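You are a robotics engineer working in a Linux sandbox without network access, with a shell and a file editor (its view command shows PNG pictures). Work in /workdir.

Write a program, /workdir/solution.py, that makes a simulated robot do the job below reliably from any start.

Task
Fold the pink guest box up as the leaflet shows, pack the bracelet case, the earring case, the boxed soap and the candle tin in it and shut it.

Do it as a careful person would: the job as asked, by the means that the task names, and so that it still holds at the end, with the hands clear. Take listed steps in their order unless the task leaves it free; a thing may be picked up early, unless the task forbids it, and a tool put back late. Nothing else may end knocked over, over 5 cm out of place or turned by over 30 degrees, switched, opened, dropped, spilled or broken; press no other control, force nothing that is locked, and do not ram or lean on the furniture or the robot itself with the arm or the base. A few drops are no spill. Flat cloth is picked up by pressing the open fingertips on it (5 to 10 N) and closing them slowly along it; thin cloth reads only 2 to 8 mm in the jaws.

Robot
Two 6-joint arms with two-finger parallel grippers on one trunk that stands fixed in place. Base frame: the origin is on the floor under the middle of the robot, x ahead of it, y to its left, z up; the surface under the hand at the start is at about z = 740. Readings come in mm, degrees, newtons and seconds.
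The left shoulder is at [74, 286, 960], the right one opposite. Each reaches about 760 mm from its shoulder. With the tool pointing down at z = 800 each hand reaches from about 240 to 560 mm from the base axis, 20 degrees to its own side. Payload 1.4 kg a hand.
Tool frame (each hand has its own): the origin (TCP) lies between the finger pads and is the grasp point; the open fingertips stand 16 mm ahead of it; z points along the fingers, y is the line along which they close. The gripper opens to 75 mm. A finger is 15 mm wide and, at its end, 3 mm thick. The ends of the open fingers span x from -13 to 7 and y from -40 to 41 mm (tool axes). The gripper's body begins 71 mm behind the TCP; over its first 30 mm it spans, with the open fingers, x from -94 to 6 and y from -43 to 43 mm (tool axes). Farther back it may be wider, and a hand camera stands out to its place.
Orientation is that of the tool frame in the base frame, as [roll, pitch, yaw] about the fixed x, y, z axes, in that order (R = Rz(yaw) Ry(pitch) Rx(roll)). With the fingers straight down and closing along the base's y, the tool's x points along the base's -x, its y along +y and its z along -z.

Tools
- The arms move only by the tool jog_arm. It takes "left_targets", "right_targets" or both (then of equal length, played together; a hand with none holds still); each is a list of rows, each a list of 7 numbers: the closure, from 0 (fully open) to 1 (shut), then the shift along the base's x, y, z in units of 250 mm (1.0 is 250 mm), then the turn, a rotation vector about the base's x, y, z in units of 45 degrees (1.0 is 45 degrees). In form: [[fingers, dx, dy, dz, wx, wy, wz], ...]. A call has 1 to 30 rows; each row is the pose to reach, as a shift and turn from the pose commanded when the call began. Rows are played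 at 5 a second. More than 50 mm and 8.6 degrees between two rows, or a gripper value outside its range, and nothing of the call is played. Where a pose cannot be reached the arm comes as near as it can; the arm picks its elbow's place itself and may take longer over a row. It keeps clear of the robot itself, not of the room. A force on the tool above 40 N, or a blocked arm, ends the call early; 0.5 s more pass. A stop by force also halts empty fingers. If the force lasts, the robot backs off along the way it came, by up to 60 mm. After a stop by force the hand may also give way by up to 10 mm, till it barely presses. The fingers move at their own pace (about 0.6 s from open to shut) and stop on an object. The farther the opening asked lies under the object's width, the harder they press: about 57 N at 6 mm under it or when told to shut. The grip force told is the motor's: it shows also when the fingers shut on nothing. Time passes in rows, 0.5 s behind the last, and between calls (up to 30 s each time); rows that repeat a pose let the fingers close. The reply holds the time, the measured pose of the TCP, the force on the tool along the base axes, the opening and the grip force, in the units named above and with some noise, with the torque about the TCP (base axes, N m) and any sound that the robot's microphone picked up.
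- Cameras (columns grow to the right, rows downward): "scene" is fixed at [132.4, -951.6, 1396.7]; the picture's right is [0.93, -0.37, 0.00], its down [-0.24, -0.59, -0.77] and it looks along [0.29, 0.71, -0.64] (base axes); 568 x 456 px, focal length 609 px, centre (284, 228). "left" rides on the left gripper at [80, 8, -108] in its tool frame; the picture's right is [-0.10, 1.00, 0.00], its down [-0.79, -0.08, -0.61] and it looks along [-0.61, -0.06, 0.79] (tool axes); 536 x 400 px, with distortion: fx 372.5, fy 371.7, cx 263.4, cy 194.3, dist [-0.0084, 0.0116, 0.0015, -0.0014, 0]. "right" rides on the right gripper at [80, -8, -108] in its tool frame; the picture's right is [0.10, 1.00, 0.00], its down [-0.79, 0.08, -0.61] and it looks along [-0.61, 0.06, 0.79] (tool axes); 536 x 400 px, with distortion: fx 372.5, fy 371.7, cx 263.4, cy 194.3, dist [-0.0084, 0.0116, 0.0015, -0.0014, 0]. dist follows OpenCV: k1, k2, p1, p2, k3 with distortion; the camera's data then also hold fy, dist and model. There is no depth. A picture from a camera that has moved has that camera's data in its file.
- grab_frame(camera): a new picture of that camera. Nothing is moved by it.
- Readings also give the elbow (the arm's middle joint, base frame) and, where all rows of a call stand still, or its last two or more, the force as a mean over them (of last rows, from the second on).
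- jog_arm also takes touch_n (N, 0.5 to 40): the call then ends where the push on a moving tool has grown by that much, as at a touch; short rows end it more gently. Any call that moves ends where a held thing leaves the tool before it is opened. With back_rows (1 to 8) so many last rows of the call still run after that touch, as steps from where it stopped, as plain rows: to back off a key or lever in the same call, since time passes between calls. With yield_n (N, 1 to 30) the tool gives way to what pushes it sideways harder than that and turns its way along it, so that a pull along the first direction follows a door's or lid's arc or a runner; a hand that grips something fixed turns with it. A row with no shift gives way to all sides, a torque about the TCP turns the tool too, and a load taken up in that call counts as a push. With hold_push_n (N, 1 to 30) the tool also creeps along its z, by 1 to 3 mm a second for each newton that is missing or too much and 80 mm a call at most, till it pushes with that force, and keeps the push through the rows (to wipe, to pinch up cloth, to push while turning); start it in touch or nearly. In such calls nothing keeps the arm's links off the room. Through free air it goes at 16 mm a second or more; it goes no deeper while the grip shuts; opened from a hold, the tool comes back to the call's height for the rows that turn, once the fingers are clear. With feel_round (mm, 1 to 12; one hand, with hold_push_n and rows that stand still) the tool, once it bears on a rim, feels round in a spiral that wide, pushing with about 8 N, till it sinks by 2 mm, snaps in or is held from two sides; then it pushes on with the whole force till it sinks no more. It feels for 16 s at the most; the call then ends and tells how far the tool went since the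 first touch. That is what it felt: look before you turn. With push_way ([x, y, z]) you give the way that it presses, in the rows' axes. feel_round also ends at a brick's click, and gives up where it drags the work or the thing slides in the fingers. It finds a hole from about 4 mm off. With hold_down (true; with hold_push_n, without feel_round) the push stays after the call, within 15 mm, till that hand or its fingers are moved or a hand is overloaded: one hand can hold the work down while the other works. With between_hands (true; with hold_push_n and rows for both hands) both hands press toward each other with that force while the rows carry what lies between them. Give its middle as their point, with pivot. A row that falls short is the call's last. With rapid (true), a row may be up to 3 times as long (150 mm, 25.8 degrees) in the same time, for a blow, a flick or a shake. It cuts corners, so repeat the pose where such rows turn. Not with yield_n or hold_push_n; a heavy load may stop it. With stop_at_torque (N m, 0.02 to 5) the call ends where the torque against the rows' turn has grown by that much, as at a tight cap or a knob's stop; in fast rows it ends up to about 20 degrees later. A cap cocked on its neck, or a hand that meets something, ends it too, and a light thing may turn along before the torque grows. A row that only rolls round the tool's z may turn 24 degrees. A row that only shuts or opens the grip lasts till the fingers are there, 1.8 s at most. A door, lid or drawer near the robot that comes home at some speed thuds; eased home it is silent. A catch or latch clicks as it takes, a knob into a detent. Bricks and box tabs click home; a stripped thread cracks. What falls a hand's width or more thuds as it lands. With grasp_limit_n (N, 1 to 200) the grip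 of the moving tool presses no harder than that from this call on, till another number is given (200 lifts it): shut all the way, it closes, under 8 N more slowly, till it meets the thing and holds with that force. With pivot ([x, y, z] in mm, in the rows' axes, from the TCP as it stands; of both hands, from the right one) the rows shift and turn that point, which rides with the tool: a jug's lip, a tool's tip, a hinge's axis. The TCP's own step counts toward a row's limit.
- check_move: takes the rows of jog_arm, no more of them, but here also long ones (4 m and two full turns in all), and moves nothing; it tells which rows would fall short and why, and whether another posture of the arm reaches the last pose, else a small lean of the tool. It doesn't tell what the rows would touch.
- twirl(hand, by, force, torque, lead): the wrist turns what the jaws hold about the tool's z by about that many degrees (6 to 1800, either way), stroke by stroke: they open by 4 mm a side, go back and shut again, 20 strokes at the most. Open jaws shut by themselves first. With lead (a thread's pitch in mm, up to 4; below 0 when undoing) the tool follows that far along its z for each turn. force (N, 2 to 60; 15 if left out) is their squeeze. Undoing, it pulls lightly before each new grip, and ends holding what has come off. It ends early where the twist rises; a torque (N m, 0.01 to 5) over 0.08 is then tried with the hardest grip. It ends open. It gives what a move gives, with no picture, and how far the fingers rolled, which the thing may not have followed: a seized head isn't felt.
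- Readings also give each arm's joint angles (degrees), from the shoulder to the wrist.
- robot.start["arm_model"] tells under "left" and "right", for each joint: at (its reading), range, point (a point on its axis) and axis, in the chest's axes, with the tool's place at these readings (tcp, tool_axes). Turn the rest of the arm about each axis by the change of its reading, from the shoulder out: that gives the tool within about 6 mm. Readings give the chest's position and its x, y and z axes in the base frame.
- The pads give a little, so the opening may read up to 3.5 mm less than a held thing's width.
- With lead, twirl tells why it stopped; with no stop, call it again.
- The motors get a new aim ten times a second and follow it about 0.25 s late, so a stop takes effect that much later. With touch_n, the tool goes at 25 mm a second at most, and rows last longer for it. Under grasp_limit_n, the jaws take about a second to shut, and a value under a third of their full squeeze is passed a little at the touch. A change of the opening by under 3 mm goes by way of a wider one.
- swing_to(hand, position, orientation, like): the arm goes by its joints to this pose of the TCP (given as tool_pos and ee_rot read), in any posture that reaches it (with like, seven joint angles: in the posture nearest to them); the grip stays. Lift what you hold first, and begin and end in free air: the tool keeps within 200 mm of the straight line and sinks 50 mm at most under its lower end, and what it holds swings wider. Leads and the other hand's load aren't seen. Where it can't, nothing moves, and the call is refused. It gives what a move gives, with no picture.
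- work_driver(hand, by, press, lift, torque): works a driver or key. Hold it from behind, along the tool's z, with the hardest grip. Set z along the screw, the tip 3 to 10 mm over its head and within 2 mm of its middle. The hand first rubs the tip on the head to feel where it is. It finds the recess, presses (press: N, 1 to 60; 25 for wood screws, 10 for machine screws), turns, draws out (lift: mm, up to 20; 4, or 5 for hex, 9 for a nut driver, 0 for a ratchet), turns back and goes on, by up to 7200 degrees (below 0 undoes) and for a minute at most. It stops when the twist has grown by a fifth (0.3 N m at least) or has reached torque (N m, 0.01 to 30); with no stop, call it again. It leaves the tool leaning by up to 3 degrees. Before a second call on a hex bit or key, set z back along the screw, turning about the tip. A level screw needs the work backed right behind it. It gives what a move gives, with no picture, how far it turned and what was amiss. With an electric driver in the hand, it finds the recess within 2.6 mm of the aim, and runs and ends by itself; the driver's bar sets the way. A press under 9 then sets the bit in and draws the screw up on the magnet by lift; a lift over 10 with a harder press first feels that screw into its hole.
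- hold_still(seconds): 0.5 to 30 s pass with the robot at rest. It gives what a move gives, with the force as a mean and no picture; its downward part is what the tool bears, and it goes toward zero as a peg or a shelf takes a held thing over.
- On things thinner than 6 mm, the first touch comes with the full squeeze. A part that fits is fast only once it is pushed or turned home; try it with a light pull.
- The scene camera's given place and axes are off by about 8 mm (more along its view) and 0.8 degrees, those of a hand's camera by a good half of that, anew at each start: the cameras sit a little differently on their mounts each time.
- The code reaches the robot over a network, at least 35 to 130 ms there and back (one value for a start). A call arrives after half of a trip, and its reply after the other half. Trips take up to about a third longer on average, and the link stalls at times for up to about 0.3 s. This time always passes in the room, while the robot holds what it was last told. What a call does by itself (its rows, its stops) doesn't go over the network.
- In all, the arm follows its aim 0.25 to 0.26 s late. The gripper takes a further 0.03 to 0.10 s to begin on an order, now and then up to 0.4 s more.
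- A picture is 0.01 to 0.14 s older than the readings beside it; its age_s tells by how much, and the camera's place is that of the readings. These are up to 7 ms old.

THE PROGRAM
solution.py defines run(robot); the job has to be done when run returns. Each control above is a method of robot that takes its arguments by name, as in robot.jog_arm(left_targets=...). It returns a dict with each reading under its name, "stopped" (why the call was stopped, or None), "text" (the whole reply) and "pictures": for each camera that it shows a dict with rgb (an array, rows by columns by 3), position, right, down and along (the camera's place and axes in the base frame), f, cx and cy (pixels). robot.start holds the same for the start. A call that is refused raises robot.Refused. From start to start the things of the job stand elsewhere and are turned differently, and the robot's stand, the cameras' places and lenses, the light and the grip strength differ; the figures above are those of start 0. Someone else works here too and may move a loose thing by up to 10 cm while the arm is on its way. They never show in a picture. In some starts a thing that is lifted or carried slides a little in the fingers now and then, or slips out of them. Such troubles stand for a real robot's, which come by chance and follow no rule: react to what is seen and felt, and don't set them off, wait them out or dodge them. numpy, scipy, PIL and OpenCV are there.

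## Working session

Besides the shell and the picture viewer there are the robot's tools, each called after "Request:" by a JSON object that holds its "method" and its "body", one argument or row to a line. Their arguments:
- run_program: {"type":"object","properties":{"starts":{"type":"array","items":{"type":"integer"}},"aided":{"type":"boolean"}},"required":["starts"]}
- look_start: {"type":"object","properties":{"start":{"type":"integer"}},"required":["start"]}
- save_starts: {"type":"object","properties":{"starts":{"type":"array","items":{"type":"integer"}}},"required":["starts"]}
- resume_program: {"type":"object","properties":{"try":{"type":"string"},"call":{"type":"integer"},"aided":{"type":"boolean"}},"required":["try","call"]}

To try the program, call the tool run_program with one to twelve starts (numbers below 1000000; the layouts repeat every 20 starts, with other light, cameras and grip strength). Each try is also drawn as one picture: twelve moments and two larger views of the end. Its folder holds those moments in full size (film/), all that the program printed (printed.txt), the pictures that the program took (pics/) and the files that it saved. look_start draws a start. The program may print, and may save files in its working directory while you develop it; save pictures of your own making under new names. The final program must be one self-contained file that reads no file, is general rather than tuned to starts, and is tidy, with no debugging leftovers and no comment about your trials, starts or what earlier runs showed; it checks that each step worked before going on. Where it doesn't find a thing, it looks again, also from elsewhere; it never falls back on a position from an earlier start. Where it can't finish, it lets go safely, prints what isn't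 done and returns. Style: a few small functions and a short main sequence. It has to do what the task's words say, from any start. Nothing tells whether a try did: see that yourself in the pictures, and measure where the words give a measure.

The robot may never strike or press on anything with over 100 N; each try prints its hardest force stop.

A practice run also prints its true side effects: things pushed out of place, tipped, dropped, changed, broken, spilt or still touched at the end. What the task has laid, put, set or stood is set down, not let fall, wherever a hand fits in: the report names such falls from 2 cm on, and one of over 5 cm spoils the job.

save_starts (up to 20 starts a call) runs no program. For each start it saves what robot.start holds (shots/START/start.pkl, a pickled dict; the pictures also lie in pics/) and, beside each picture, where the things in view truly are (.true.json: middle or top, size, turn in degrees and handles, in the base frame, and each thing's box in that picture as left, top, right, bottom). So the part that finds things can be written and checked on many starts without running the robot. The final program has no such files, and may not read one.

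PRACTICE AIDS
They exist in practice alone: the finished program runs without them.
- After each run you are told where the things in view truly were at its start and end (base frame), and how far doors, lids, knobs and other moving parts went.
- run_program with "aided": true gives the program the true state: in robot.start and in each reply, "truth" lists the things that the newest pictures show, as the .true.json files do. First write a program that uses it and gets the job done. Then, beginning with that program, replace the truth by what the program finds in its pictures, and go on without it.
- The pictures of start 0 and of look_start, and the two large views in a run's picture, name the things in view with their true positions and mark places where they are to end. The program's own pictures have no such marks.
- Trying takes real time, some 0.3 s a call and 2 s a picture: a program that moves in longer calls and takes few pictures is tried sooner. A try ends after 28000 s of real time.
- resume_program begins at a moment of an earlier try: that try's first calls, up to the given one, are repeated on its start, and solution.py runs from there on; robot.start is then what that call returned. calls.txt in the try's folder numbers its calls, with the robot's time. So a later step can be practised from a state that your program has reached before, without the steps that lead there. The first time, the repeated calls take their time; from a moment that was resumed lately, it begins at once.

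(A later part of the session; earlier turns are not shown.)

```bash
cd /workdir && cat p/e_fold.py
```

```text
# ---------------------------------------------------------------- folding

KEEPS = .58  # share of its bend that a crease keeps
HALF_ROLLED = {'front': 51., 'ridge': 45., 'inner': 55.}  # how the front wall stands if it is rolled but not locked


def crease(box, name, along):
    """A point on a panel's crease, the level direction away from it, and the panel's length."""
    parent, at, out, outline = PANELS[name]
    R, t = box.frames()[parent]
    length = 51. if name == 'inner' else ((outline - at) @ out).max()
    return R @ (at + abs(np.cross(out, Z)) * along) + t, R @ out, length


def slope(box, name):
    return box.bend[name] + (box.bend['ridge'] + box.bend['front'] if name == 'inner' else 0)


def holds_at(box, spots, swept=BASKET, width=0.):
    """Ways for a hand to press the blank down, on spots given as (x, y toward the hand's own side).

    With open jaws both fingertips bear on it, so that it cannot turn about them."""
    def holds(arm):
        leans = [(tilt, yaw, yaw) for tilt, yaw in product((12, 22, 32, 40), (90, 60, 120))] if width else product(
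            (20, 32, 44), (90, 55), (0, 50, 90))
        aims = [Aim(box.place(x, -y * arm.sign, 0), down(yaw * arm.sign, tilt, toward * arm.sign), width, -(20 + width / 10) * Z)
                for (x, y), (tilt, toward, yaw) in product(spots, leans)]
        return [aim for aim in aims if hand_gap(aim, swept) > 10]
    return holds


def press(robot, arm, hold):
    """Presses on the box; less hard if the arm is stopped at it."""
    above = raised(hold, hold.p[2] + 12)
    robot.fly(arm, above)
    for share in (1, .8, .6):
        with suppress(HeldUp):
            robot.move(arm, hold._replace(force=NONE, rows=2), hold._replace(force=hold.force * share))
            note('   press', robot.now(arm).p - hold.p)
            if robot.now(arm).p[2] > hold.p[2] - 12:
                return
            break
        robot.move(arm, raised(hold, hold.p[2] + 30))
        robot.swing(arm, above)
    raise Failed(f'the {arm.name} hand missed the box')


def flick_aims(box, name, along, face, top, push):
    """One fingertip presses inside the crease, the other squeezes the edge, and the hand tilts about the first."""
    at, out, length = crease(box, name, along)
    upright = down(atan2(out[1], out[0]) + face)
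    s, edge = -np.sign(upright[:, 1] @ out), length * cos(slope(box, name))
    inside = min(67 - edge, 20)
    at = at + upright[:, 0] * 20 * (name == 'inner')  # so that the gripper's body stays between the sides

    def aim(z, tilt, width, force, rows):
        R = turn(np.cross(out, Z) * tilt) @ upright
        return Aim(at - out * inside + Z * z - R[:, 1] * s * width / 2, R, width, -force * Z,
                   s * (width / 2 - 6.5 * (tilt < 0)), rows)

    span = edge + inside
    return [aim(15, -2.5, OPEN, 0, 0), aim(0, -2.5, OPEN, 0, 3), aim(0, -2.5, OPEN, push, 3), aim(0, -2.5, span, push, 3),
            *[aim(0, tilt, span - tilt / 5, push, 1) for tilt in (top * .27, top * .63, top)],
            aim(0, top * .7, span - 6, push, 2), aim(0, 15, OPEN, push, 3), aim(0, 5, OPEN, 0, 3)]


def flick(robot, arm, aims):
    robot.fly(arm, aims[0])
    robot.move(arm, *aims[1:3])
    robot.shut(arm, 13, aims[3])
    tell(robot, 'edge', arm)
    robot.play(arm, [(q, 0.) for q, _ in robot.trace(arm, aims[3], aims[4:7])], rapid=True)
    robot.wait(1)
    tell(robot, 'held', arm)
    if robot.width(arm) > 32:
        robot.wait(2.5)
    arm.aim = aims[6]._replace(width=robot.width(arm))
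    robot.move(arm, aims[7]._replace(width=min(OPEN, arm.aim.width + 4)), *aims[8:])


def lift(robot, name, least, arms, alongs, tops=(33,)):
    """Flicks a flat panel up until it stays so high that a finger can get at its edge."""
    box, push, robot.in_work = robot.box, 18, family(name)
    for tries in range(12):
        if slope(box, name) >= max(least - tries, 12):
            return
        at, out, length = crease(box, name, 0)
        clear(robot, np.array([at + out * (length + d) + np.cross(out, Z) * a for d in (5, 20, 32) for a in range(-35, 36, 10)]))
        plans = [(arm, flick_aims(box, name, -along * arm.sign, face * arm.sign, top, push))
                 for top, arm, along, face in product(tops, arms, alongs, (90, -90))]
        plans.sort(key=lambda plan: min(plan[0].solve(aim)[1][2] for aim in plan[1][2:7]) < 55)  # a bent elbow is softer
        arm, aims, _ = robot.choose(plans, robot.things(False))
        try:
            flick(robot, arm, aims)
        except HeldUp:
            push = max(push - 2.5, 12)
            robot.free()
        box.bend[name] = max(box.bend[name], 12.)
        see(robot, arm, name)
    raise Failed(f'the {name} would not come up')


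def push_aim(at, out, length, angle, R, finger, deep, force, width=OPEN):
    """A fingertip, `finger` mm from the hand's middle along `out`, pushes a panel that stands at an angle."""
    along, normal = out * cos(angle) + Z * sin(angle), Z * cos(angle) - out * sin(angle)
    on_face = np.clip((angle - 70) / 40, 0, 1)
    point = (length * along - deep * Z) * (1 - on_face) + ((length - 10) * along - CARD / 2 * normal) * on_face
    s = np.sign(R[:, 1] @ out)
    return Aim(at - Z * CARD / 2 + point - R[:, 1] * s * finger, R, width,
               force * normal - np.interp(angle, [0, 30, 70, 100], [7, 5, 2, 0]) * along, s * finger, 1)


def sweep_aims(box, name, along, face, top, lean):
    """The pad of the outer finger pushes a raised panel over, and eases it back."""
    at, out, length = crease(box, name, along)
    yaw, first = atan2(out[1], out[0]), max(14, box.bend[name] - 8)
    length -= 7 * (first > 45)

    def aim(angle, share=1.):
        shove = np.interp(angle, [138, 155], [0, 13]) if 'side' in name else 0
        R = down(yaw + face, np.interp(angle, [100, 155], [0, lean]), yaw + 180)
        pushing = push_aim(at, out, length, angle, R, OPEN / 2, 12, 1 + angle / 26 + shove)
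        return pushing._replace(force=pushing.force * share)

    start = aim(first, 0)
    return ([start._replace(p=start.p + out * 11 + Z * 6), start._replace(rows=2), aim(first)._replace(rows=3)]
            + [aim(a) for a in (*np.arange(5, 60, 5), *np.linspace(62, top - 14, int(top / 7) - 10),
                                *np.linspace(top - 10, top, 4)) if a > first]
            + [aim(top * (1 + share) / 2, share) for share in np.linspace(1, 0, 8)])


def sweep(robot, name, alongs, spots, top):
    """Folds a raised panel far over and holds it there, while the other hand holds the blank down."""
    box = robot.box
    plans = [(arm, sweep_aims(box, name, -along * arm.sign, face * arm.sign, top, lean))
             for lean, arm, along, face in product((0, 12), (robot.right, robot.left), alongs, (90, -90))]
    swept = np.vstack([box.rims(family(name), **{name: bend}) for bend in (90, (90 + top) / 2, top)])
    try:
        arm, aims, hold = robot.choose(plans, robot.things(False), holds_at(box, spots, swept, 44. * ('side' in name)), least=4)
    except NoRoom:
        arm, aims, hold = robot.choose(plans, robot.things(False), holds_at(box, spots, swept))
    note('   sweep', arm.name, aims[0].p - box.at, round(np.degrees(np.arccos(-aims[-8].R[2, 2]))), hold.p - box.at, hold.width)
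    robot.park(robot.other(arm))
    robot.fly(arm, aims[0])
    press(robot, robot.other(arm), hold)
    box.bend.update({**dict.fromkeys(family(name), -30.), name: top * KEEPS})
    robot.move(arm, *aims[1:-7])
    tell(robot, 'top', arm)
    robot.wait(4)
    robot.move(arm, *aims[-7:])
    robot.park(robot.other(arm))
    see(robot, arm, *family(name))


def is_set(box, name, top):
    """Whether a crease keeps about as much as it should after being folded to an angle."""
    return box.bend[name] > top * KEEPS - 9


def fold_up(robot, name, alongs, spots, top):
    """Folds a flat panel so far over that it springs back to upright."""
    for least in (16, 22, 22):
        lift(robot, name, least, (robot.right, robot.left), alongs)
        sweep(robot, name, alongs, spots, top)
        if is_set(robot.box, name, top):
            return
    raise Failed(f'the {name} would not stay up')


def ear_aims(box, name, face, first, top):
    """The jaws pinch an ear from above, turn it far in and bring it back to square."""
    side, end = np.sign(PANELS[name][1][:2])

    def aim(angle, width=0.):
        spin = side * end * angle
        return Aim(box.place(side * 87, end * 88, 34) + turn(Z * spin) @ box.way(0, end * 42, 0),
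                   down(box.yaw + face + spin), width, rows=1)

    now = box.bend[name]
    start, top_edge = aim(now + first, 45 + first / 9), box.point(name, side * 138, end * (130 - first / 10), -CARD / 2)
    start = start._replace(p=vec(*top_edge[:2], 34) - start.R[:, 0] * first / 18)
    return ([start] + [aim(a) for a in np.linspace(now + first, top, int((top - now - first) / 7.4) + 2)]
            + [aim(a) for a in np.linspace(top, top * KEEPS, 10)[1:]])


def turn_ear(robot, arm, name, spots, top):
    """Turns an ear in; False if the jaws missed it.  The other hand holds the blank down, and stays if it does so already."""
    box, other, robot.in_work = robot.box, robot.other(arm), [PANELS[name][0], name]
    plans = [(arm, ear_aims(box, name, face, first, top)) for first, face in product(range(0, 70, 8), (90, -90))]
    try:
        _, aims, hold = robot.choose(plans, holds=None if other.aim.force.any() else holds_at(box, spots), least=9)
    except NoRoom:
        robot.park(other)
        _, aims, hold = robot.choose(plans, holds=holds_at(box, spots))
    if hold:
        robot.fly(arm, robot.highest(arm, aims[0], 90))
        press(robot, other, hold)
    robot.fly(arm, aims[0])
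    note('   ear', len(aims), round(heading(aims[0].R @ down())))
    tell(robot, 'at', arm)
    if robot.now(arm).p[2] > aims[0].p[2] + 9:
        return False
    robot.shut(arm, 20, aims[1]._replace(rows=4))
    tell(robot, 'pinch', arm)
    if robot.width(arm) > 1:
        robot.move(arm, *aims[2:-9])
        tell(robot, 'top', arm)
        robot.wait(3.5)
        robot.move(arm, *aims[-9:])
    pinched = robot.width(arm) > 1
    robot.move(arm, *[arm.aim._replace(width=24.)] * 2)
    if pinched:
        box.bend.update({name: top * KEEPS, PANELS[name][0]: 87.})
    return pinched


def fold_ears(robot, arm, end, spots, top):
    names = [f'{side} {end} ear' for side in ('far', 'near')]
    robot.park(robot.other(arm))
    see(robot, arm, 'far side', 'near side', *names)
    for name, _ in product(names, range(4)):
        side = PANELS[name][0]
        square = is_set(robot.box, name, top) and robot.box.bend[side] > 80
        if not square and not turn_ear(robot, arm, name, spots, top):
            see(robot, arm, side, name)
    robot.park_both(arm)
    if not all(is_set(robot.box, name, top) for name in names):
        raise Failed(f'the {end} ears would not stay in')


def good_place(robot, areas, least, most):
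    """The box as it should lie: square, in one of some areas, and from least to most mm ahead of where it first lay."""
    box, B = robot.box, robot.right.to_world()[0]
    here = robot.in_base(robot.right)[:2]
    first = here - X[:2] * (box.at @ B[:, 0])
    ranges = [(vec(max(x0, first[0] + least), y0), vec(min(x1, first[0] + most), y1)) for x0, x1, y0, y1 in areas]
    goals = [(np.clip(first, low + 4, np.maximum(low, high - 4)), max(low[0] - high[0], 0)) for low, high in ranges]
    goal, _ = min(goals, key=lambda goal: norm((goal[0] - first) * (1, 1.5)) + 20 * goal[1])
    if norm(goal - here) < 6 or any(((low - 3 < here) & (here < high + 3)).all() for low, high in ranges):
        goal = here
    return box.varied((*(box.at[:2] + B[:2, :2] @ (goal - here)), np.clip(0, heading(B) - 3, heading(B) + 3)), ())


def bring(robot, areas, least=-100, most=100):
    """Slides the box by a standing side to a good place."""
    box = robot.box
    for tries in range(4):
        goal = good_place(robot, areas, least, most)
        shift, sides = goal.at - box.at, [name for name in ('far side', 'near side') if box.bend[name] > 60]
        if not sides or norm(shift) < 1 and abs(goal.yaw - box.yaw) < 3 + tries:
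            return
        note('bring', robot.in_base(robot.right)[:2], shift, round(goal.yaw - box.yaw))
        clear(robot, np.vstack([box.rims() + (goal.rims() - box.rims()) * k for k in np.linspace(.2, 1, 8)]))
        goal.at = goal.at + shift * 4 / (norm(shift) + 4)
        spots = (-55, 90), (-34, -90), (-20, 90), (-10, -90), (20, 90), (20, -90)  # the fingers keep off the ears
        plans = [(arm, [Aim(state.place(np.sign(PANELS[side][1][0]) * 88, y, 18), down(state.yaw + face), 36.) for state in (box, goal)])
                 for arm, (y, face), side in product((robot.right, robot.left), spots, sides)]
        arm, (start, end), _ = robot.choose(plans)
        robot.fly(arm, start)
        robot.shut(arm, 20)
        robot.move(arm, end._replace(width=0.), end._replace(width=0., rows=1), end._replace(rows=2), pace=8)
        box.at, box.yaw = box.at + shift, goal.yaw
        see(robot, arm, *sides)


def lift_inner_wall(robot, least):
    lift(robot, 'inner', least, (robot.left, robot.right), (0,), (42, 37, 33))


def roll_aims(box, x, face):
    """One fingertip rolls the inner wall up and over while the other stands the front wall up; then they squeeze."""
    out, hinge, first = box.way(0, 1, 0), box.place(x, 91.6, 0), box.bend['ridge'] + box.bend['inner'] - 3
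    # bend of the front wall and of the roll, tilt and opening of the hand, force on the inner and on the front wall
    if box.bend['front'] < 25:
        first = np.clip(first, 12, 24)
        stages = [(0, first, 0, 0, .6, 0), (6, 36, 3, 0, 1, 0), (14, 48, 12, 0, 1.3, 0), (24, 58, 25, 0, 1.7, 0),
                  (35, 66, 38, 25, 2.5, 0), (50, 66, 44, 58, 2, 0), (68, 60, 44, 57, 1.2, 1.2), (81, 58, 44, 56, 1, 2),
                  (82, 80, 30, 54, 2, 1)]
    else:
        stages = [(box.bend['front'], first - 12, 44, 64, 0, 0), (box.bend['front'], first, 44, 60, 1, 0),
                  (68, first, 44, 54, 1, 1.2), (82, max(first, 84), 33, 50, 1, 2.5)]
    stages, aims = np.array(stages + [(83, 105, 8, 52, 4, 1), (85, 132, 0, 42, 5, 3), (88, 160, 0, 24, 5, 5)]), []
    for k in np.arange(0, len(stages) - .9, 1 / 3):
        wall, roll, tilt, width, inner, front = (np.interp(k, range(len(stages)), column) for column in stages.T)
        R, finger = down(box.yaw + face, tilt, box.yaw - 90), -width / 2 - np.interp(wall + roll, [15, 162, 217], [4, 2, 0])
        ridge = hinge + 53 * (out * cos(wall) + Z * sin(wall)) + 6.7 * (out * cos(wall + roll / 2) + Z * sin(wall + roll / 2))
        aim = push_aim(ridge, out, 52, wall + roll, R, finger, 10, inner, width)
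        aims.append(aim._replace(force=aim.force * (.6 if wall < 35 else 1) + front * (Z * cos(wall) - out * sin(wall))))
    start = aims[0]._replace(force=NONE)
    return [start._replace(p=start.p + out * 8 * (start.width == 0)), start, aims[0]._replace(rows=2)] + aims


def lock_front(robot, arm, x):
    """Squeezes the double wall at its foot and drags the tabs down into their slots."""
    def aim(y, z, width, push, rows):
        return Aim(robot.box.place(x, y, z), arm.aim.R, width, -push * Z, rows=rows)

    if robot.now(arm).p[2] > arm.aim.p[2] + 23:
        raise Failed('the inner wall did not roll in')
    down_to_foot = [aim(79, 5, 28, 3, 5), aim(79, 0, 28, 10, 5)]
    for squeeze, rise in ((8, 20), (10, 15), (10, 11), (12, 15)):
        robot.move(arm, *down_to_foot * (squeeze == 8), aim(78, 4, 33, 5, 1), aim(78, rise + 2, 33, 0, 5))
        robot.shut(arm, 200, aim(88, rise, 0, 0, 4))
        tell(robot, 'shut', arm)
        robot.shut(arm, squeeze, aim(88, rise, 0, 0, 5), aim(88, 2, 0, 20, 12))
        tell(robot, 'down', arm)
        robot.shut(arm, squeeze, aim(88, 4, 0, 0, 4))
        if robot.clicks >= 2:
            return


def roll_front(robot):
    box, arm, robot.clicks = robot.box, robot.left, 0
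    if box.bend['front'] < 25:
        box.bend.update(front=0., ridge=0.)
        see(robot, arm, 'inner')
        lift_inner_wall(robot, 12)
    plans = [(arm, roll_aims(box, x, face)) for x, face in product((-15, 10), (0, 180))]
    _, aims, hold = robot.choose(plans, robot.things(False), holds_at(box, [(-15, 55), (-15, 40), (-15, 70)]))
    robot.park(robot.right)
    robot.fly(arm, aims[0])
    press(robot, robot.right, hold)
    box.bend.update(HALF_ROLLED)
    robot.in_work = ['front', 'inner']
    try:
        robot.move(arm, *aims[1:])
        tell(robot, 'rolled', arm)
        lock_front(robot, arm, (aims[-1].p - box.at) @ box.way(1, 0, 0))
    finally:
        robot.move(arm, arm.aim._replace(width=OPEN, force=NONE, rows=4))
    if not robot.clicks:
        raise Failed('the tabs did not click home')


def fold_front(robot):
    """Rolls the front wall over the ears, locks it and presses its top down."""
    box, arm = robot.box, robot.left
    if box.bend['front']:
        see(robot, arm, 'front', 'inner')
    if box.bend['front'] < 76:
        roll_front(robot)
    box.bend.update(front=90., ridge=90., inner=90.)
    ridge = Aim(box.place(0, 86, 54), down(box.yaw - 90), 0.)
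    robot.park(robot.right)
    press(robot, arm, ridge._replace(force=-25 * Z))
    robot.move(arm, ridge._replace(rows=4))
    see(robot, arm, 'front')
    if box.bend['front'] < 76:
        box.bend.update(HALF_ROLLED)
        raise Failed('the front wall did not lock')
    box.bend['front'] = 90.


def raise_aims(box, side, lean):
    """The jaws pinch a wing lightly, as a pivot, and swing the lid up until the back wall stands."""
    def aim(k, width=0.):
        R = down(box.yaw + 90, lean * (2 * k - 1), box.yaw - 90)
        back, lid = box.bend['back'] * (1 - k) + 88 * k, box.bend['lid'] * (1 - k) - 6 * k
        return Aim(box.point('lid', side * 82.2, -255, 34, back=back, lid=lid) + R[:, 2] * 12, R, width)

    return [aim(0, 36.)] + [aim(k) for k in np.linspace(0, 1, 13)]


def front_aim(box, y, z, force=NONE, lean=22):
    """The closed fingertips over the middle of the front wall, the hand leaning away from the lid."""
    return Aim(box.place(0, y, z), down(box.yaw, lean, box.yaw - 90), 0., force)


def raise_lid(robot):
    box, arm = robot.box, robot.right
    if box.bend['lid'] > 10 and box.bend['back'] < 15:  # an ear may stand in the way of the wall
        fold_ears(robot, arm, 'back', [(0, 40), (0, 20)], 158)
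    robot.in_work = ['back', 'lid']
    plans = [(arm, raise_aims(box, side, lean)) for lean, side in product((15, 8), (1, -1))]
    _, aims, hold = robot.choose(plans, holds=holds_at(box, [(0, 28), (0, 38), (0, 20)]), enough=12)
    note('   hold', hold.p - box.at, round(np.degrees(np.arccos(-hold.R[2, 2]))), round(heading(hold.R @ down())), len(aims), aims[0].p - box.at)
    robot.fly(arm, aims[0])
    press(robot, robot.left, hold)
    robot.shut(arm, 12)
    robot.move(arm, *aims[2:-1], aims[-1]._replace(force=box.way(0, 2, 0)))
    tell(robot, 'up', arm)
    robot.wait(3.5)
    robot.move(arm, *aims[-2:6:-1], aims[7]._replace(width=30., rows=5))
    tell(robot, 'rest', arm)
    box.bend.update(back=32., lid=0.)
    robot.park(robot.left)
    see(robot, arm, 'back', 'lid')
    if box.bend['back'] < 15:
        raise Failed('the back wall would not stay up')


def lid_aim(box, slope, press=0., lean=48):
    """The closed fingertips come under the end of the lid, slide toward its hinge and push it over."""
    lid = np.interp(slope, [50, 70, 88, 102, 124, 180], [0, 8, 14, 20, 34, 90])
    reach = np.interp(slope, [62, 86, 135, 157], [150, 55, 55, 90])
    R = down(box.yaw, np.interp(slope, [40, 70, 86, 120], [lean, 48, 48, 40]), box.yaw + 90)
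    under = box.point('lid', 0, -318, -7, back=slope - lid, lid=lid) + R[:, 2] * 25
    on_face = box.point('lid', 0, -145 - reach, -5, back=slope - lid, lid=lid)
    share = np.clip((slope - 50) / 12, 0, 1)
    force = np.interp(slope, [45, 90, 135, 157], [0, 1.5, 3, 2]) + press
    return Aim(under + (on_face - under) * share, R, 0., box.way(0, sin(slope), cos(slope)) * force)


def lift_aims(box, lean):
    """The hand comes down behind the lid and lifts it until it is about upright."""
    first = box.bend['back'] + box.bend['lid']
    start = lid_aim(box, first - 6, lean=lean)._replace(force=NONE)
    behind = start._replace(p=start.p - box.way(0, 45, -15))
    above = raised(behind, box.rims()[:, 2].max() + 25)._replace(R=down(box.yaw, 10, box.yaw + 90))
    return [above, behind, start] + [lid_aim(box, a, lean=lean) for a in np.arange(first, 90, 6)]


def tuck_flap(robot):
    """The left fingertip bends the flap in behind the front wall while the right hand presses the lid down."""
    box, left, right = robot.box, robot.left, robot.right
    robot.move(left, front_aim(box, 84.5, 54, lean=32), front_aim(box, 86, 66, lean=30),
               front_aim(box, 77, 65, box.way(0, -3, 0)), pace=6)
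    tell(robot, 'guide', left)
    robot.move(right, lid_aim(box, 160, 2), lid_aim(box, 166, 6), lid_aim(box, 170, 11), pace=4)
    tell(robot, 'tuck', right)
    robot.move(left, front_aim(box, 104, 70))
    robot.move(right, lid_aim(box, 180, 12), pace=5)
    tell(robot, 'lid', right)
    robot.move(left, *(front_aim(box, *spot) for spot in ((104, 95), (68, 95), (68, 56), (68, 56, -14 * Z))))
    tell(robot, 'shut', left)
    robot.wait(4)
    robot.move(right, lid_aim(box, 178, -2), robot.highest(right, lid_aim(box, 180), 120))
    robot.move(left, front_aim(box, 68, 56), front_aim(box, 68, 120))


def shut_lid(robot):
    """The right hand pushes the lid over while the left one holds the box."""
    box, left, right, robot.in_work = robot.box, robot.left, robot.right, ['back', 'lid']
    see(robot, right, 'back', 'lid')
    if box.bend['back'] < 15:
        raise_lid(robot)
    first = box.bend['back'] + box.bend['lid']
    _, aims, _ = robot.choose([(right, lift_aims(box, lean)) for lean in (48, 41, 34, 28)], enough=14)
    robot.fly(right, aims[0])
    press(robot, left, front_aim(box, 84.5, 54, -14 * Z, 32))
    robot.move(right, *aims[1:])
    tell(robot, 'up', right)
    box.bend.update(back=55., lid=50.)
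    robot.move(right, *[lid_aim(box, a) for a in np.arange(92, 153, 6) if a > min(first, 150)], pace=7)
    tell(robot, 'over', right)
    tuck_flap(robot)
    box.bend.update(dict.fromkeys(family('back'), 90.))
    robot.park(right)
    see(robot, left, 'back', 'lid')
    robot.park(left)
    if box.bend['back'] + box.bend['lid'] < 174:
        raise Failed('the lid did not stay shut')
```

```bash
cd /workdir && sed -n '/KEPT fold_front_ears/,$p' runs/065_start187/log.txt | cut -c1-200 | head -120
```

```text
KEPT fold_front_ears 247 561.5 cpu 138
251 see [-88.  36.] -0.7 q0.88 err [ 0.  -0.4] -0.1 I=15/15 own 0.88/0.96
   press [ 1.6 -2.4 -0.9]
256 rolled [-88.  36.] -1  Efn=90 Eff=90 F=89 T=32 I=97 | l [-101.  112.   35.] off [ 1. -6. 20.] w 34 g 10 f [ 4. -4.  7.]
   ! 257 ['stopped in row 12 (left hand): the force on the tool passed its limit at 40 N (the readings are from after the stop); the commanded pose is now the measured one']
RETRY HeldUp('stopped in row 12 (left hand): the force on the tool passed its limit at 40 N (the readings are from after the stop); the commanded pose is now the measured one') ['attempt', 'fold_front
258 retry [-87.  37.] -1  Efn=88 Eff=86 F=65 T=23 I=64 
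268 see [-86.  38.] -0.5 q0.77 err [0.9 1.1] 0.2 F=51/50 I=23/80 own 0.77/0.51
272 see [-85.  37.] -0.8 q0.83 err [1.3 0.5] -0.1 F=47/50 I=37/80 own 0.83/0.85
   press [ 1.1 -3.2 -1.2]
276 rolled [-87.  37.] -1  Efn=90 Eff=90 F=89 T=29 I=103 | l [-97. 117.  36.] off [ 2. -3. 21.] w 29 g 12 f [-4.  4. 10.]
278 shut [-88.  37.] -1  F=87 T=-0 I=126 | l [-98. 112.  15.] off [  1. -14.  -5.] w 42 g 56 f [ 2. -8.  0.]
   ! 279 ['stopped in row 12 (left hand): the held thing left the tool; the commanded pose is now the measured one']
RETRY HeldUp('stopped in row 12 (left hand): the held thing left the tool; the commanded pose is now the measured one') ['attempt', 'fold_front', 'roll_front', 'lock_front', 'shut', 'play', 'heed']
280 retry [-88.  33.] -1  Efn=88 Eff=86 F=59 T=17 I=71 
290 see [-88.  31.] -0.6 q0.71 err [-0.1 -0.8] 0.0 F=51/50 I=35/84 own 0.71/0.67
294 see [-87.  31.] -0.8 q0.84 err [ 0.9 -1.1] -0.2 F=47/50 I=42/84 own 0.84/0.81
   press [ 0.4 -3.8 -1.1]
298 rolled [-88.  32.] -1  Efn=95 Eff=99 F=91 T=11 I=94 | l [-101.  102.   45.] off [ -1. -11.  30.] w 44 g 7 f [ 2. -2. 11.]
RETRY Failed('the inner wall did not roll in') ['attempt', 'fold_front', 'roll_front', 'lock_front']
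299 retry [-88.  32.] -1  Efn=87 Eff=86 F=62 T=16 I=68 
309 see [-85.  33.] -0.5 q0.80 err [2.4 1.5] 0.1 F=48/51 I=41/84 own 0.80/0.84
313 see [-88.  32.] -0.9 q0.79 err [-0.2  0. ] -0.3 F=47/51 I=43/84 own 0.79/0.81
   press [ 0.1 -3.8 -1.2]
317 rolled [-87.  32.] -1  Efn=91 Eff=104 F=90 I=85 | l [-103.  107.   49.] off [-2. -7. 35.] w 35 g 5 f [-3.  4. 15.]
RETRY Failed('the inner wall did not roll in') ['attempt', 'fold_front', 'roll_front', 'lock_front']
318 retry [-87.  32.] -1  Efn=87 Eff=86 F=61 I=68 
328 see [-86.  32.] -0.8 q0.82 err [ 0.6 -0.1] -0.2 F=48/51 I=42/84 own 0.82/0.81
332 see [-87.  32.] -1.1 q0.82 err [-0.7 -0.1] -0.4 F=48/51 I=42/84 own 0.82/0.82
   press [ 0.2 -2.  -1.3]
336 rolled [-87.  32.] -1  Efn=90 Eff=89 F=89 T=26 I=105 | l [-102.  106.   29.] off [-1. -8. 14.] w 39 g 6 f [ 5. -4.  6.]
338 shut [-88.  33.] -1  T=5 I=130 | l [-100.  109.    8.] off [  1. -12. -12.] w 38 g 50 f [ 2. -9. -6.]
   ! 339 ['stopped in row 12 (left hand): the held thing left the tool; the commanded pose is now the measured one']
RETRY HeldUp('stopped in row 12 (left hand): the held thing left the tool; the commanded pose is now the measured one') ['attempt', 'fold_front', 'roll_front', 'lock_front', 'shut', 'play', 'heed']
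340 retry [-88.  34.] -1  Efn=87 Eff=86 F=63 T=16 I=72 
350 see [-88.  34.] -0.8 q0.79 err [-0.  0.] -0.1 F=48/52 I=45/88 own 0.79/0.78
354 see [-88.  34.] -1.0 q0.82 err [-0.3  0. ] -0.3 F=47/52 I=47/88 own 0.82/0.89
   press [-0.5 -3.6 -1.4]
358 rolled [-88.  34.] -1  Efn=98 Eff=100 F=91 T=10 I=96 | l [-101.  106.   44.] off [  1. -10.  30.] w 42 g 7 f [ 4. -3. 14.]
FAILED locking the front wall Failed('the inner wall did not roll in') ['attempt', 'fold_front', 'roll_front', 'lock_front']
359 end [-88.  34.] -1  Efn=87 Eff=86 F=61 T=16 I=72 
KEPT failed 359 838.7 cpu 192
```

```bash
cd /workdir && for d in runs/06[025]_start* runs/058_start*; do echo "$(basename $d) $(grep -a -A3 'KEPT fold_front_ears' $d/log.txt | grep -a -o 'I=[0-9]*/[0-9]*' | head -1) $(grep -a ' rolled' $d/log.txt | head -1 | cut -d']' -f2- | cut -c1-120) || $(grep -a -A1 ' rolled' $d/log.txt | sed -n 2p | cut -d']' -f2 | cut -c1-40)"; done; ls; ls w | head -100
```

```text
060_start160 I=20/18  -0  Efn=90 Eff=90 F=90 T=98 I=43 | l [-98. 182.  25.] off [ 3. -4. 10.] w 29 g 3 f [-6.  4.  5.] ||  -0  T=70 I=110 | l [-100.  190.   18.
060_start161 I=20/16  0  Efn=90 Eff=90 F=89 T=97 I=45 | l [ -8. 133.  24.] off [ 2. -4.  9.] w 31 g 2 f [ 4. -5.  5.] ||  0  T=71 I=109 | l [-11. 142.  10.
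060_start162 I=24/19  4  Efn=89 Eff=89 F=89 T=96 I=65 | l [-82.  77.  23.] off [1. 1. 9.] w 20 g 16 f [-7.  7. 10.] ||  4  T=71 I=110 | l [-85.  81.  16.
060_start163 I=20/18  -1  Sf=82 Eff=92 F=90 T=26 I=89 | l [ 33. 167.  42.] off [ 1. -8. 28.] w 34 g 10 f [-1.  4. 13.] || 
060_start164 I=20/17  -1  Efn=90 Eff=90 F=88 T=97 I=47 | l [ 54. 132.  26.] off [ 1. -2. 11.] w 28 g 3 f [-6.  5.  6.] ||  -1 1 T=70 I=110 | l [ 53. 140.  12.
060_start165 I=25/21  0  Efn=90 Eff=90 F=89 T=97 I=40 | l [-70. 187.  31.] off [ 1. -3. 16.] w 28 g 6 f [ 1. -2.  7.] ||  0  Sf=89 T=71 I=110 | l [-70. 196.   8.
060_start166 I=28/24  0  Efn=90 Eff=90 F=89 T=34 I=116 | l [-66.  96.  22.] off [ 2. -4.  7.] w 28 g 2 f [ 6. -3.  3.] ||  0  T=56 I=123 | l [-69. 105.   5.
060_start167 I=18/14  -1  Sn=90 Efn=90 Eff=90 F=88 T=97 I=39 | l [-76. 158.  27.] off [-0. -6. 12.] w 33 g 3 f [ 4. -3.  4.] ||  -1  F=90 T=69 I=111 | l [-77. 169.  16.
060_start168 I=17/14  -2  Efn=90 Eff=90 F=89 T=97 I=41 | l [-4. 71. 27.] off [ 0. -2. 13.] w 32 g 3 f [ 3. -2.  7.] ||  -2  T=70 I=110 | l [-6. 81.  9.
060_start169 I=24/20  0  Efn=90 Eff=90 F=88 T=97 I=42 | l [-67. 109.  26.] off [ 0. -4. 12.] w 30 g 2 f [ 0. -1.  6.] ||  0  F=90 T=70 I=110 | l [-68. 117.  16.
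060_start170 I=25/22  2  Sn=90 Efn=90 Eff=90 F=88 T=97 I=46 | l [-38.  76.  28.] off [ 0. -1. 13.] w 26 g 6 f [-1.  1.  6.] ||  2  F=90 T=69 I=111 | l [-40.  84.   7.
060_start171 I=22/17  -2  Sf=90 Efn=90 Eff=92 F=90 T=98 I=55 | l [ 83. 224.  26.] off [ 0. -2. 12.] w 22 g 4 f [ 5. -3.  6.] ||  -2  Sf=88 Eff=90 T=69 I=111 | l [ 83. 2
062_start172 I=26/21  -1  Efn=90 Eff=90 F=89 T=97 I=53 | l [-108.  123.   26.] off [ 1. -1. 12.] w 24 g 3 f [ 6. -4.  5.] ||  -1  Sf=89 T=71 I=109 | l [-110.  130.  
062_start173 I=15/14  0  Efn=90 Eff=90 F=89 T=97 I=45 | l [-59.  78.  29.] off [ 1. -1. 15.] w 27 g 3 f [ 2. -4.  6.] ||  0  T=75 I=105 | l [-62.  86.   9.
062_start174 I=24/19  1  Efn=90 F=89 T=97 I=41 | l [-81.  92.  31.] off [ 1. -5. 16.] w 27 g 4 f [ 5. -4.  7.] ||  1  T=70 I=110 | l [-82. 102.   8.
062_start175 I=21/18  1  Efn=90 Eff=90 F=88 T=97 I=40 | l [-84.  70.  26.] off [ 1. -4. 12.] w 33 g 4 f [ 1. -1.  6.] ||  1 1 F=90 T=71 I=110 | l [-87.  80.   8.
062_start176 I=23/20  2  Efn=90 Eff=90 F=89 T=97 I=53 | l [-69.  78.  24.] off [ 2. -2. 10.] w 25 g 4 f [-4.  1.  7.] ||  2  T=69 I=111 | l [-72.  85.   8.
062_start177 I=23/19  0  Efn=90 Eff=90 F=89 T=97 I=57 | l [17. 80. 25.] off [-1. -3. 11.] w 23 g 3 f [ 5. -3.  5.] ||  0  T=70 I=110 | l [17. 87. 11.
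062_start178 I=21/20  -0  Efn=90 Eff=90 F=89 T=97 I=57 | l [-78.  95.  24.] off [ 1.  1. 10.] w 23 g 4 f [ 5. -2.  5.] ||  -0  T=69 I=111 | l [-80. 101.   8.
062_start179 I=23/19  0  Efn=90 Eff=90 F=88 T=97 I=42 | l [-95. 182.  27.] off [-0. -4. 12.] w 32 g 3 f [ 4. -2.  6.] ||  0  F=90 T=69 I=111 | l [-97. 192.   8.
062_start180 I=16/14  -0  Efn=90 Eff=90 F=89 T=97 I=50 | l [-97. 182.  27.] off [ 1. -2. 13.] w 25 g 4 f [ 5. -4.  6.] ||  -0  T=69 I=111 | l [-98. 190.  14.
062_start183 I=22/18  -1  Efn=90 Eff=90 F=89 T=97 I=49 | l [ 35. 173.  25.] off [ 3. -6. 10.] w 28 g 2 f [ 3. -4.  5.] ||  -1  T=68 I=112 | l [ 34. 182.   7.
062_start184 I=18/15  0  Efn=90 Eff=90 F=88 T=97 I=43 | l [ 58. 129.  27.] off [ 2. -4. 12.] w 31 g 3 f [-0. -1.  7.] ||  0  F=90 T=70 I=110 | l [ 56. 139.   8.
062_start186 I=27/24  1  Efn=90 Eff=90 F=89 T=97 I=52 | l [-53.  99.  26.] off [ 1. -1. 12.] w 24 g 3 f [ 5. -2.  6.] ||  1  T=68 I=112 | l [-54. 105.  15.
065_start181 I=18/16  0  Efn=90 Eff=90 F=88 T=97 I=48 | l [-13. 136.  23.] off [ 0. -5.  9.] w 30 g 4 f [-2.  3.  5.] ||  0  F=90 T=69 I=111 | l [-13. 146.  10.
065_start182 I=22/19  5  Sn=90 Efn=90 Eff=90 F=88 T=97 I=45 | l [-99.  68.  27.] off [ 1. -3. 13.] w 28 g 4 f [ 1. -2.  5.] ||  5  T=70 I=110 | l [-101.   76.    9.
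065_start185 I=22/19  -1  Efn=90 Eff=90 F=89 T=97 I=53 | l [-70. 186.  24.] off [ 0. -2.  9.] w 25 g 4 f [-5.  5.  5.] ||  -1  T=70 I=110 | l [-70. 193.  15.
065_start187 I=15/15  -1  Efn=90 Eff=90 F=89 T=32 I=97 | l [-101.  112.   35.] off [ 1. -6. 20.] w 34 g 10 f [ 4. -4.  7.] || 
065_start188   || 
065_start189 I=21/19  0  Efn=90 Eff=90 F=88 T=97 I=40 | l [-66. 101.  25.] off [ 0. -6. 10.] w 34 g 3 f [-3.  2.  6.] ||  0  F=90 T=70 I=110 | l [-68. 112.  13.
065_start190 I=25/21  2  Sn=90 Efn=90 Eff=90 F=88 T=97 I=44 | l [-32.  78.  28.] off [ 2. -3. 13.] w 28 g 2 f [ 2. -2.  7.] ||  2  F=90 T=69 I=111 | l [-33.  86.   9.
065_start191 I=29/27  -1  Sn=90 Sf=90 Efn=90 Eff=90 F=89 T=97 I=52 | l [ 45. 155.  24.] off [-0. -3. 10.] w 25 g 6 f [-2.  3.  5.] ||  -1  T=70 I=110 | l [ 45. 164.   9.
065_start193 I=22/19  0  Efn=90 Eff=90 F=89 T=97 I=49 | l [-61.  76.  25.] off [-1. -4. 11.] w 27 g 6 f [-2.  3.  6.] ||  0  T=69 I=111 | l [-60.  85.  16.
065_start195 I=24/20  1  Efn=90 Eff=90 F=89 T=97 I=53 | l [-86.  78.  24.] off [ 1. -4.  9.] w 26 g 3 f [ 5. -4.  4.] ||  0  T=71 I=110 | l [-87.  85.  13.
065_start196 I=21/18  1  Efn=90 Eff=90 F=89 T=97 I=53 | l [-70.  77.  27.] off [ 1. -2. 12.] w 24 g 4 f [-4.  3.  9.] ||  1 1 T=71 I=110 | l [-72.  84.   9.
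065_start199 I=24/20  0  Efn=90 Eff=90 F=89 T=97 I=49 | l [-96. 181.  23.] off [ 0. -5.  9.] w 29 g 3 f [ 3. -1.  6.] ||  -1  Sn=88 Sf=88 F=90 T=71 I=109 | l [-9
058_start141 I=18/13  -1  Efn=90 Eff=90 F=89 T=97 I=39 | l [ -5. 126.  26.] off [ 2. -4. 12.] w 33 g 4 f [ 2. -0.  6.] ||  -1  T=69 I=111 | l [ -7. 137.   9.
058_start142 I=20/16  6  Efn=90 Eff=90 F=89 T=97 I=50 | l [-88.  73.  26.] off [-1. -2. 11.] w 26 g 5 f [ 1. -1.  5.] || 
058_start143 I=18/15  0  Efn=90 Eff=90 F=88 T=97 I=45 | l [ 32. 178.  26.] off [ 1. -4. 12.] w 29 g 5 f [-2.  2.  5.] ||  0  T=69 I=111 | l [ 31. 187.  14.
058_start144 I=17/13  -1  Efn=90 Eff=90 F=88 T=97 I=44 | l [ 49. 135.  28.] off [-1. -4. 13.] w 30 g 5 f [-2.  3.  6.] || 
058_start147 I=17/15  -2  Efn=90 Eff=90 F=88 T=97 I=46 | l [-64. 163.  27.] off [ 2. -2. 12.] w 28 g 3 f [ 5. -4.  6.] || 
058_start148 I=19/16  0  Efn=90 Eff=90 F=88 T=97 I=39 | l [-8. 77. 30.] off [ 1. -5. 15.] w 32 g 6 f [ 3. -2.  7.] ||  0  F=90 T=70 I=110 | l [-9. 88. 10.
058_start151   || 
058_start152 I=16/16  -0  Efn=92 Eff=90 F=90 T=98 I=44 | l [-94. 147.  27.] off [-1. -2. 13.] w 27 g 5 f [-4.  3.  8.] ||  -0  Sn=88 Efn=90 T=71 I=109 | l [-96. 1
058_start153 I=17/15  0  Efn=90 Eff=90 F=88 T=97 I=48 | l [-57.  73.  24.] off [ 2. -2. 10.] w 29 g 3 f [-4.  2.  6.] ||  0  F=90 T=69 I=111 | l [-60.  81.  12.
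058_start154 I=15/13  0  Efn=90 Eff=90 F=89 T=97 I=51 | l [-84.  98.  28.] off [-1. -1. 13.] w 24 g 5 f [-2.  2.  8.] || 
058_start155 I=24/21  1  Sn=90 Efn=90 Eff=90 F=88 T=97 I=48 | l [-89.  75.  27.] off [-0. -4. 12.] w 27 g 4 f [-6.  4.  8.] ||  1  T=70 I=110 | l [-91.  85.   9.
058_start159 I=17/15  0  Efn=90 Eff=90 F=88 T=97 I=46 | l [-100.  184.   27.] off [-0. -3. 13.] w 27 g 3 f [-5.  2.  7.] ||  -1  T=69 I=111 | l [-101.  193.   14.
p
pics
runs
shots
solution.py
start0
w
C.pkl
__pycache__
a.png
b.png
balls.pkl
build.py
cal.py
dev.py
driver_full.py
dry.py
ed.py
exp_edge.py
exp_roll.py
feas.py
final.py
fold.py
geo.py
kin.py
kin0.py
l.sh
last.sh
lay.py
lib.py
lib0.py
m188.png
mont.py
moved.py
ov.py
ov2.py
p_045
p_046
p_053
p_058
p_058b
p_060
p_062
pinks.py
rect.py
show.py
t1.py
t10.py
t11.py
t12.py
t13.py
t2.py
t20.py
t21.py
t22.py
t23.py
t24.py
t25.py
t3.py
t30.py
t31.py
t32.py
t33.py
t34.py
t4.py
t40.py
t41.py
t42.py
t43.py
t43s.py
t44.py
t45.py
t46.py
t47.py
t5.py
t50.py
t51.py
t52.py
t53.py
t6.py
t7.py
t8.py
t9.py
tb.py
tc.py
ti.py
tl.py
tr.py
vis0.py
```

```bash
cd /workdir && sed -n '/KEPT fold_back_ears/,/KEPT fold_front_ears/p' runs/065_start187/log.txt | cut -c1-170; ls runs/065_start187/film; ls notes* NOTES* 2>/dev/null
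```

```text
KEPT fold_back_ears 201 445.8 cpu 116
204 edge [-87.  40.] -1   | l [-103.  212.   -4.] off [ 1.  4. -3.] w 63 g 15 f [-4.  3. 18.]
206 held [-87.  38.] -1  T=8 | l [-103.  190.    2.] off [  1. -18.   4.] w 15 g 0 f [ 5. -6. 12.]
211 see [-84.  38.] -0.5 q0.80 err [ 2.2 -0. ] 0.2 I=8/8 own 0.80/0.85
214 edge [-87.  40.] -1   | l [-103.  211.   -4.] off [ 0.  5. -3.] w 64 g 9 f [ 3. -2. 16.]
216 held [-87.  36.] -1  T=33 I=17 | l [-103.  202.   14.] off [ 0. -4. 16.] w 52 g 12 f [ 0. -0. 15.]
222 see [-85.  35.] -0.7 q0.86 err [ 2.1 -1. ] -0.0 I=15/15 own 0.86/0.97
226 see [-87.  36.] -0.6 q0.75 err [-0.1 -0.2] 0.0 Sf=81/80 Sn=91/90 Eff=-18/-18 Efn=-34/-34 own 0.75/0.57
   press [ 1.3 -4.1 -2.6]
   ear 34 -109
230 at [-87.  36.] -1  Ebn=90 T=11 I=4 | l [ 26. 163.  38.] off [3. 1. 4.] w 45 g 0 f [ 2. -2.  2.]
   closing 27 0.0
   closing 9 0.2
233 pinch [-87.  36.] -1  Sf=89 | l [ 16. 164.  34.] off [ 1.  2. -0.] w 3 g 24 f [ 3. -3. -0.]
234 top [-87.  36.] -1  Eff=150 | l [-21.  85.  34.] off [-1. -1.  0.] w 3 g 24 f [ 3. -2.  0.]
   ear 28 59
238 at [-88.  36.] -1   | l [-188.  157.   37.] off [ 1. -1.  3.] w 52 g 0 f [-0.  1.  2.]
   closing 35 0.4
   closing 17 0.1
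241 pinch [-88.  36.] -1  Efn=30 | l [-151.  161.   34.] off [ 0.  0. -0.] w 2 g 28 f [-0.  0.  1.]
242 top [-87.  36.] -1  Efn=150 Eff=86 | l [-151.   87.   34.] off [ 1. -1.  0.] w 2 g 28 f [-2.  4.  0.]
KEPT fold_front_ears 247 561.5 cpu 138
00_0s.png
01_23s.png
02_60s.png
03_87s.png
04_137s.png
05_176s.png
06_272s.png
07_337s.png
08_426s.png
09_542s.png
10_748s.png
11_846s.png
```

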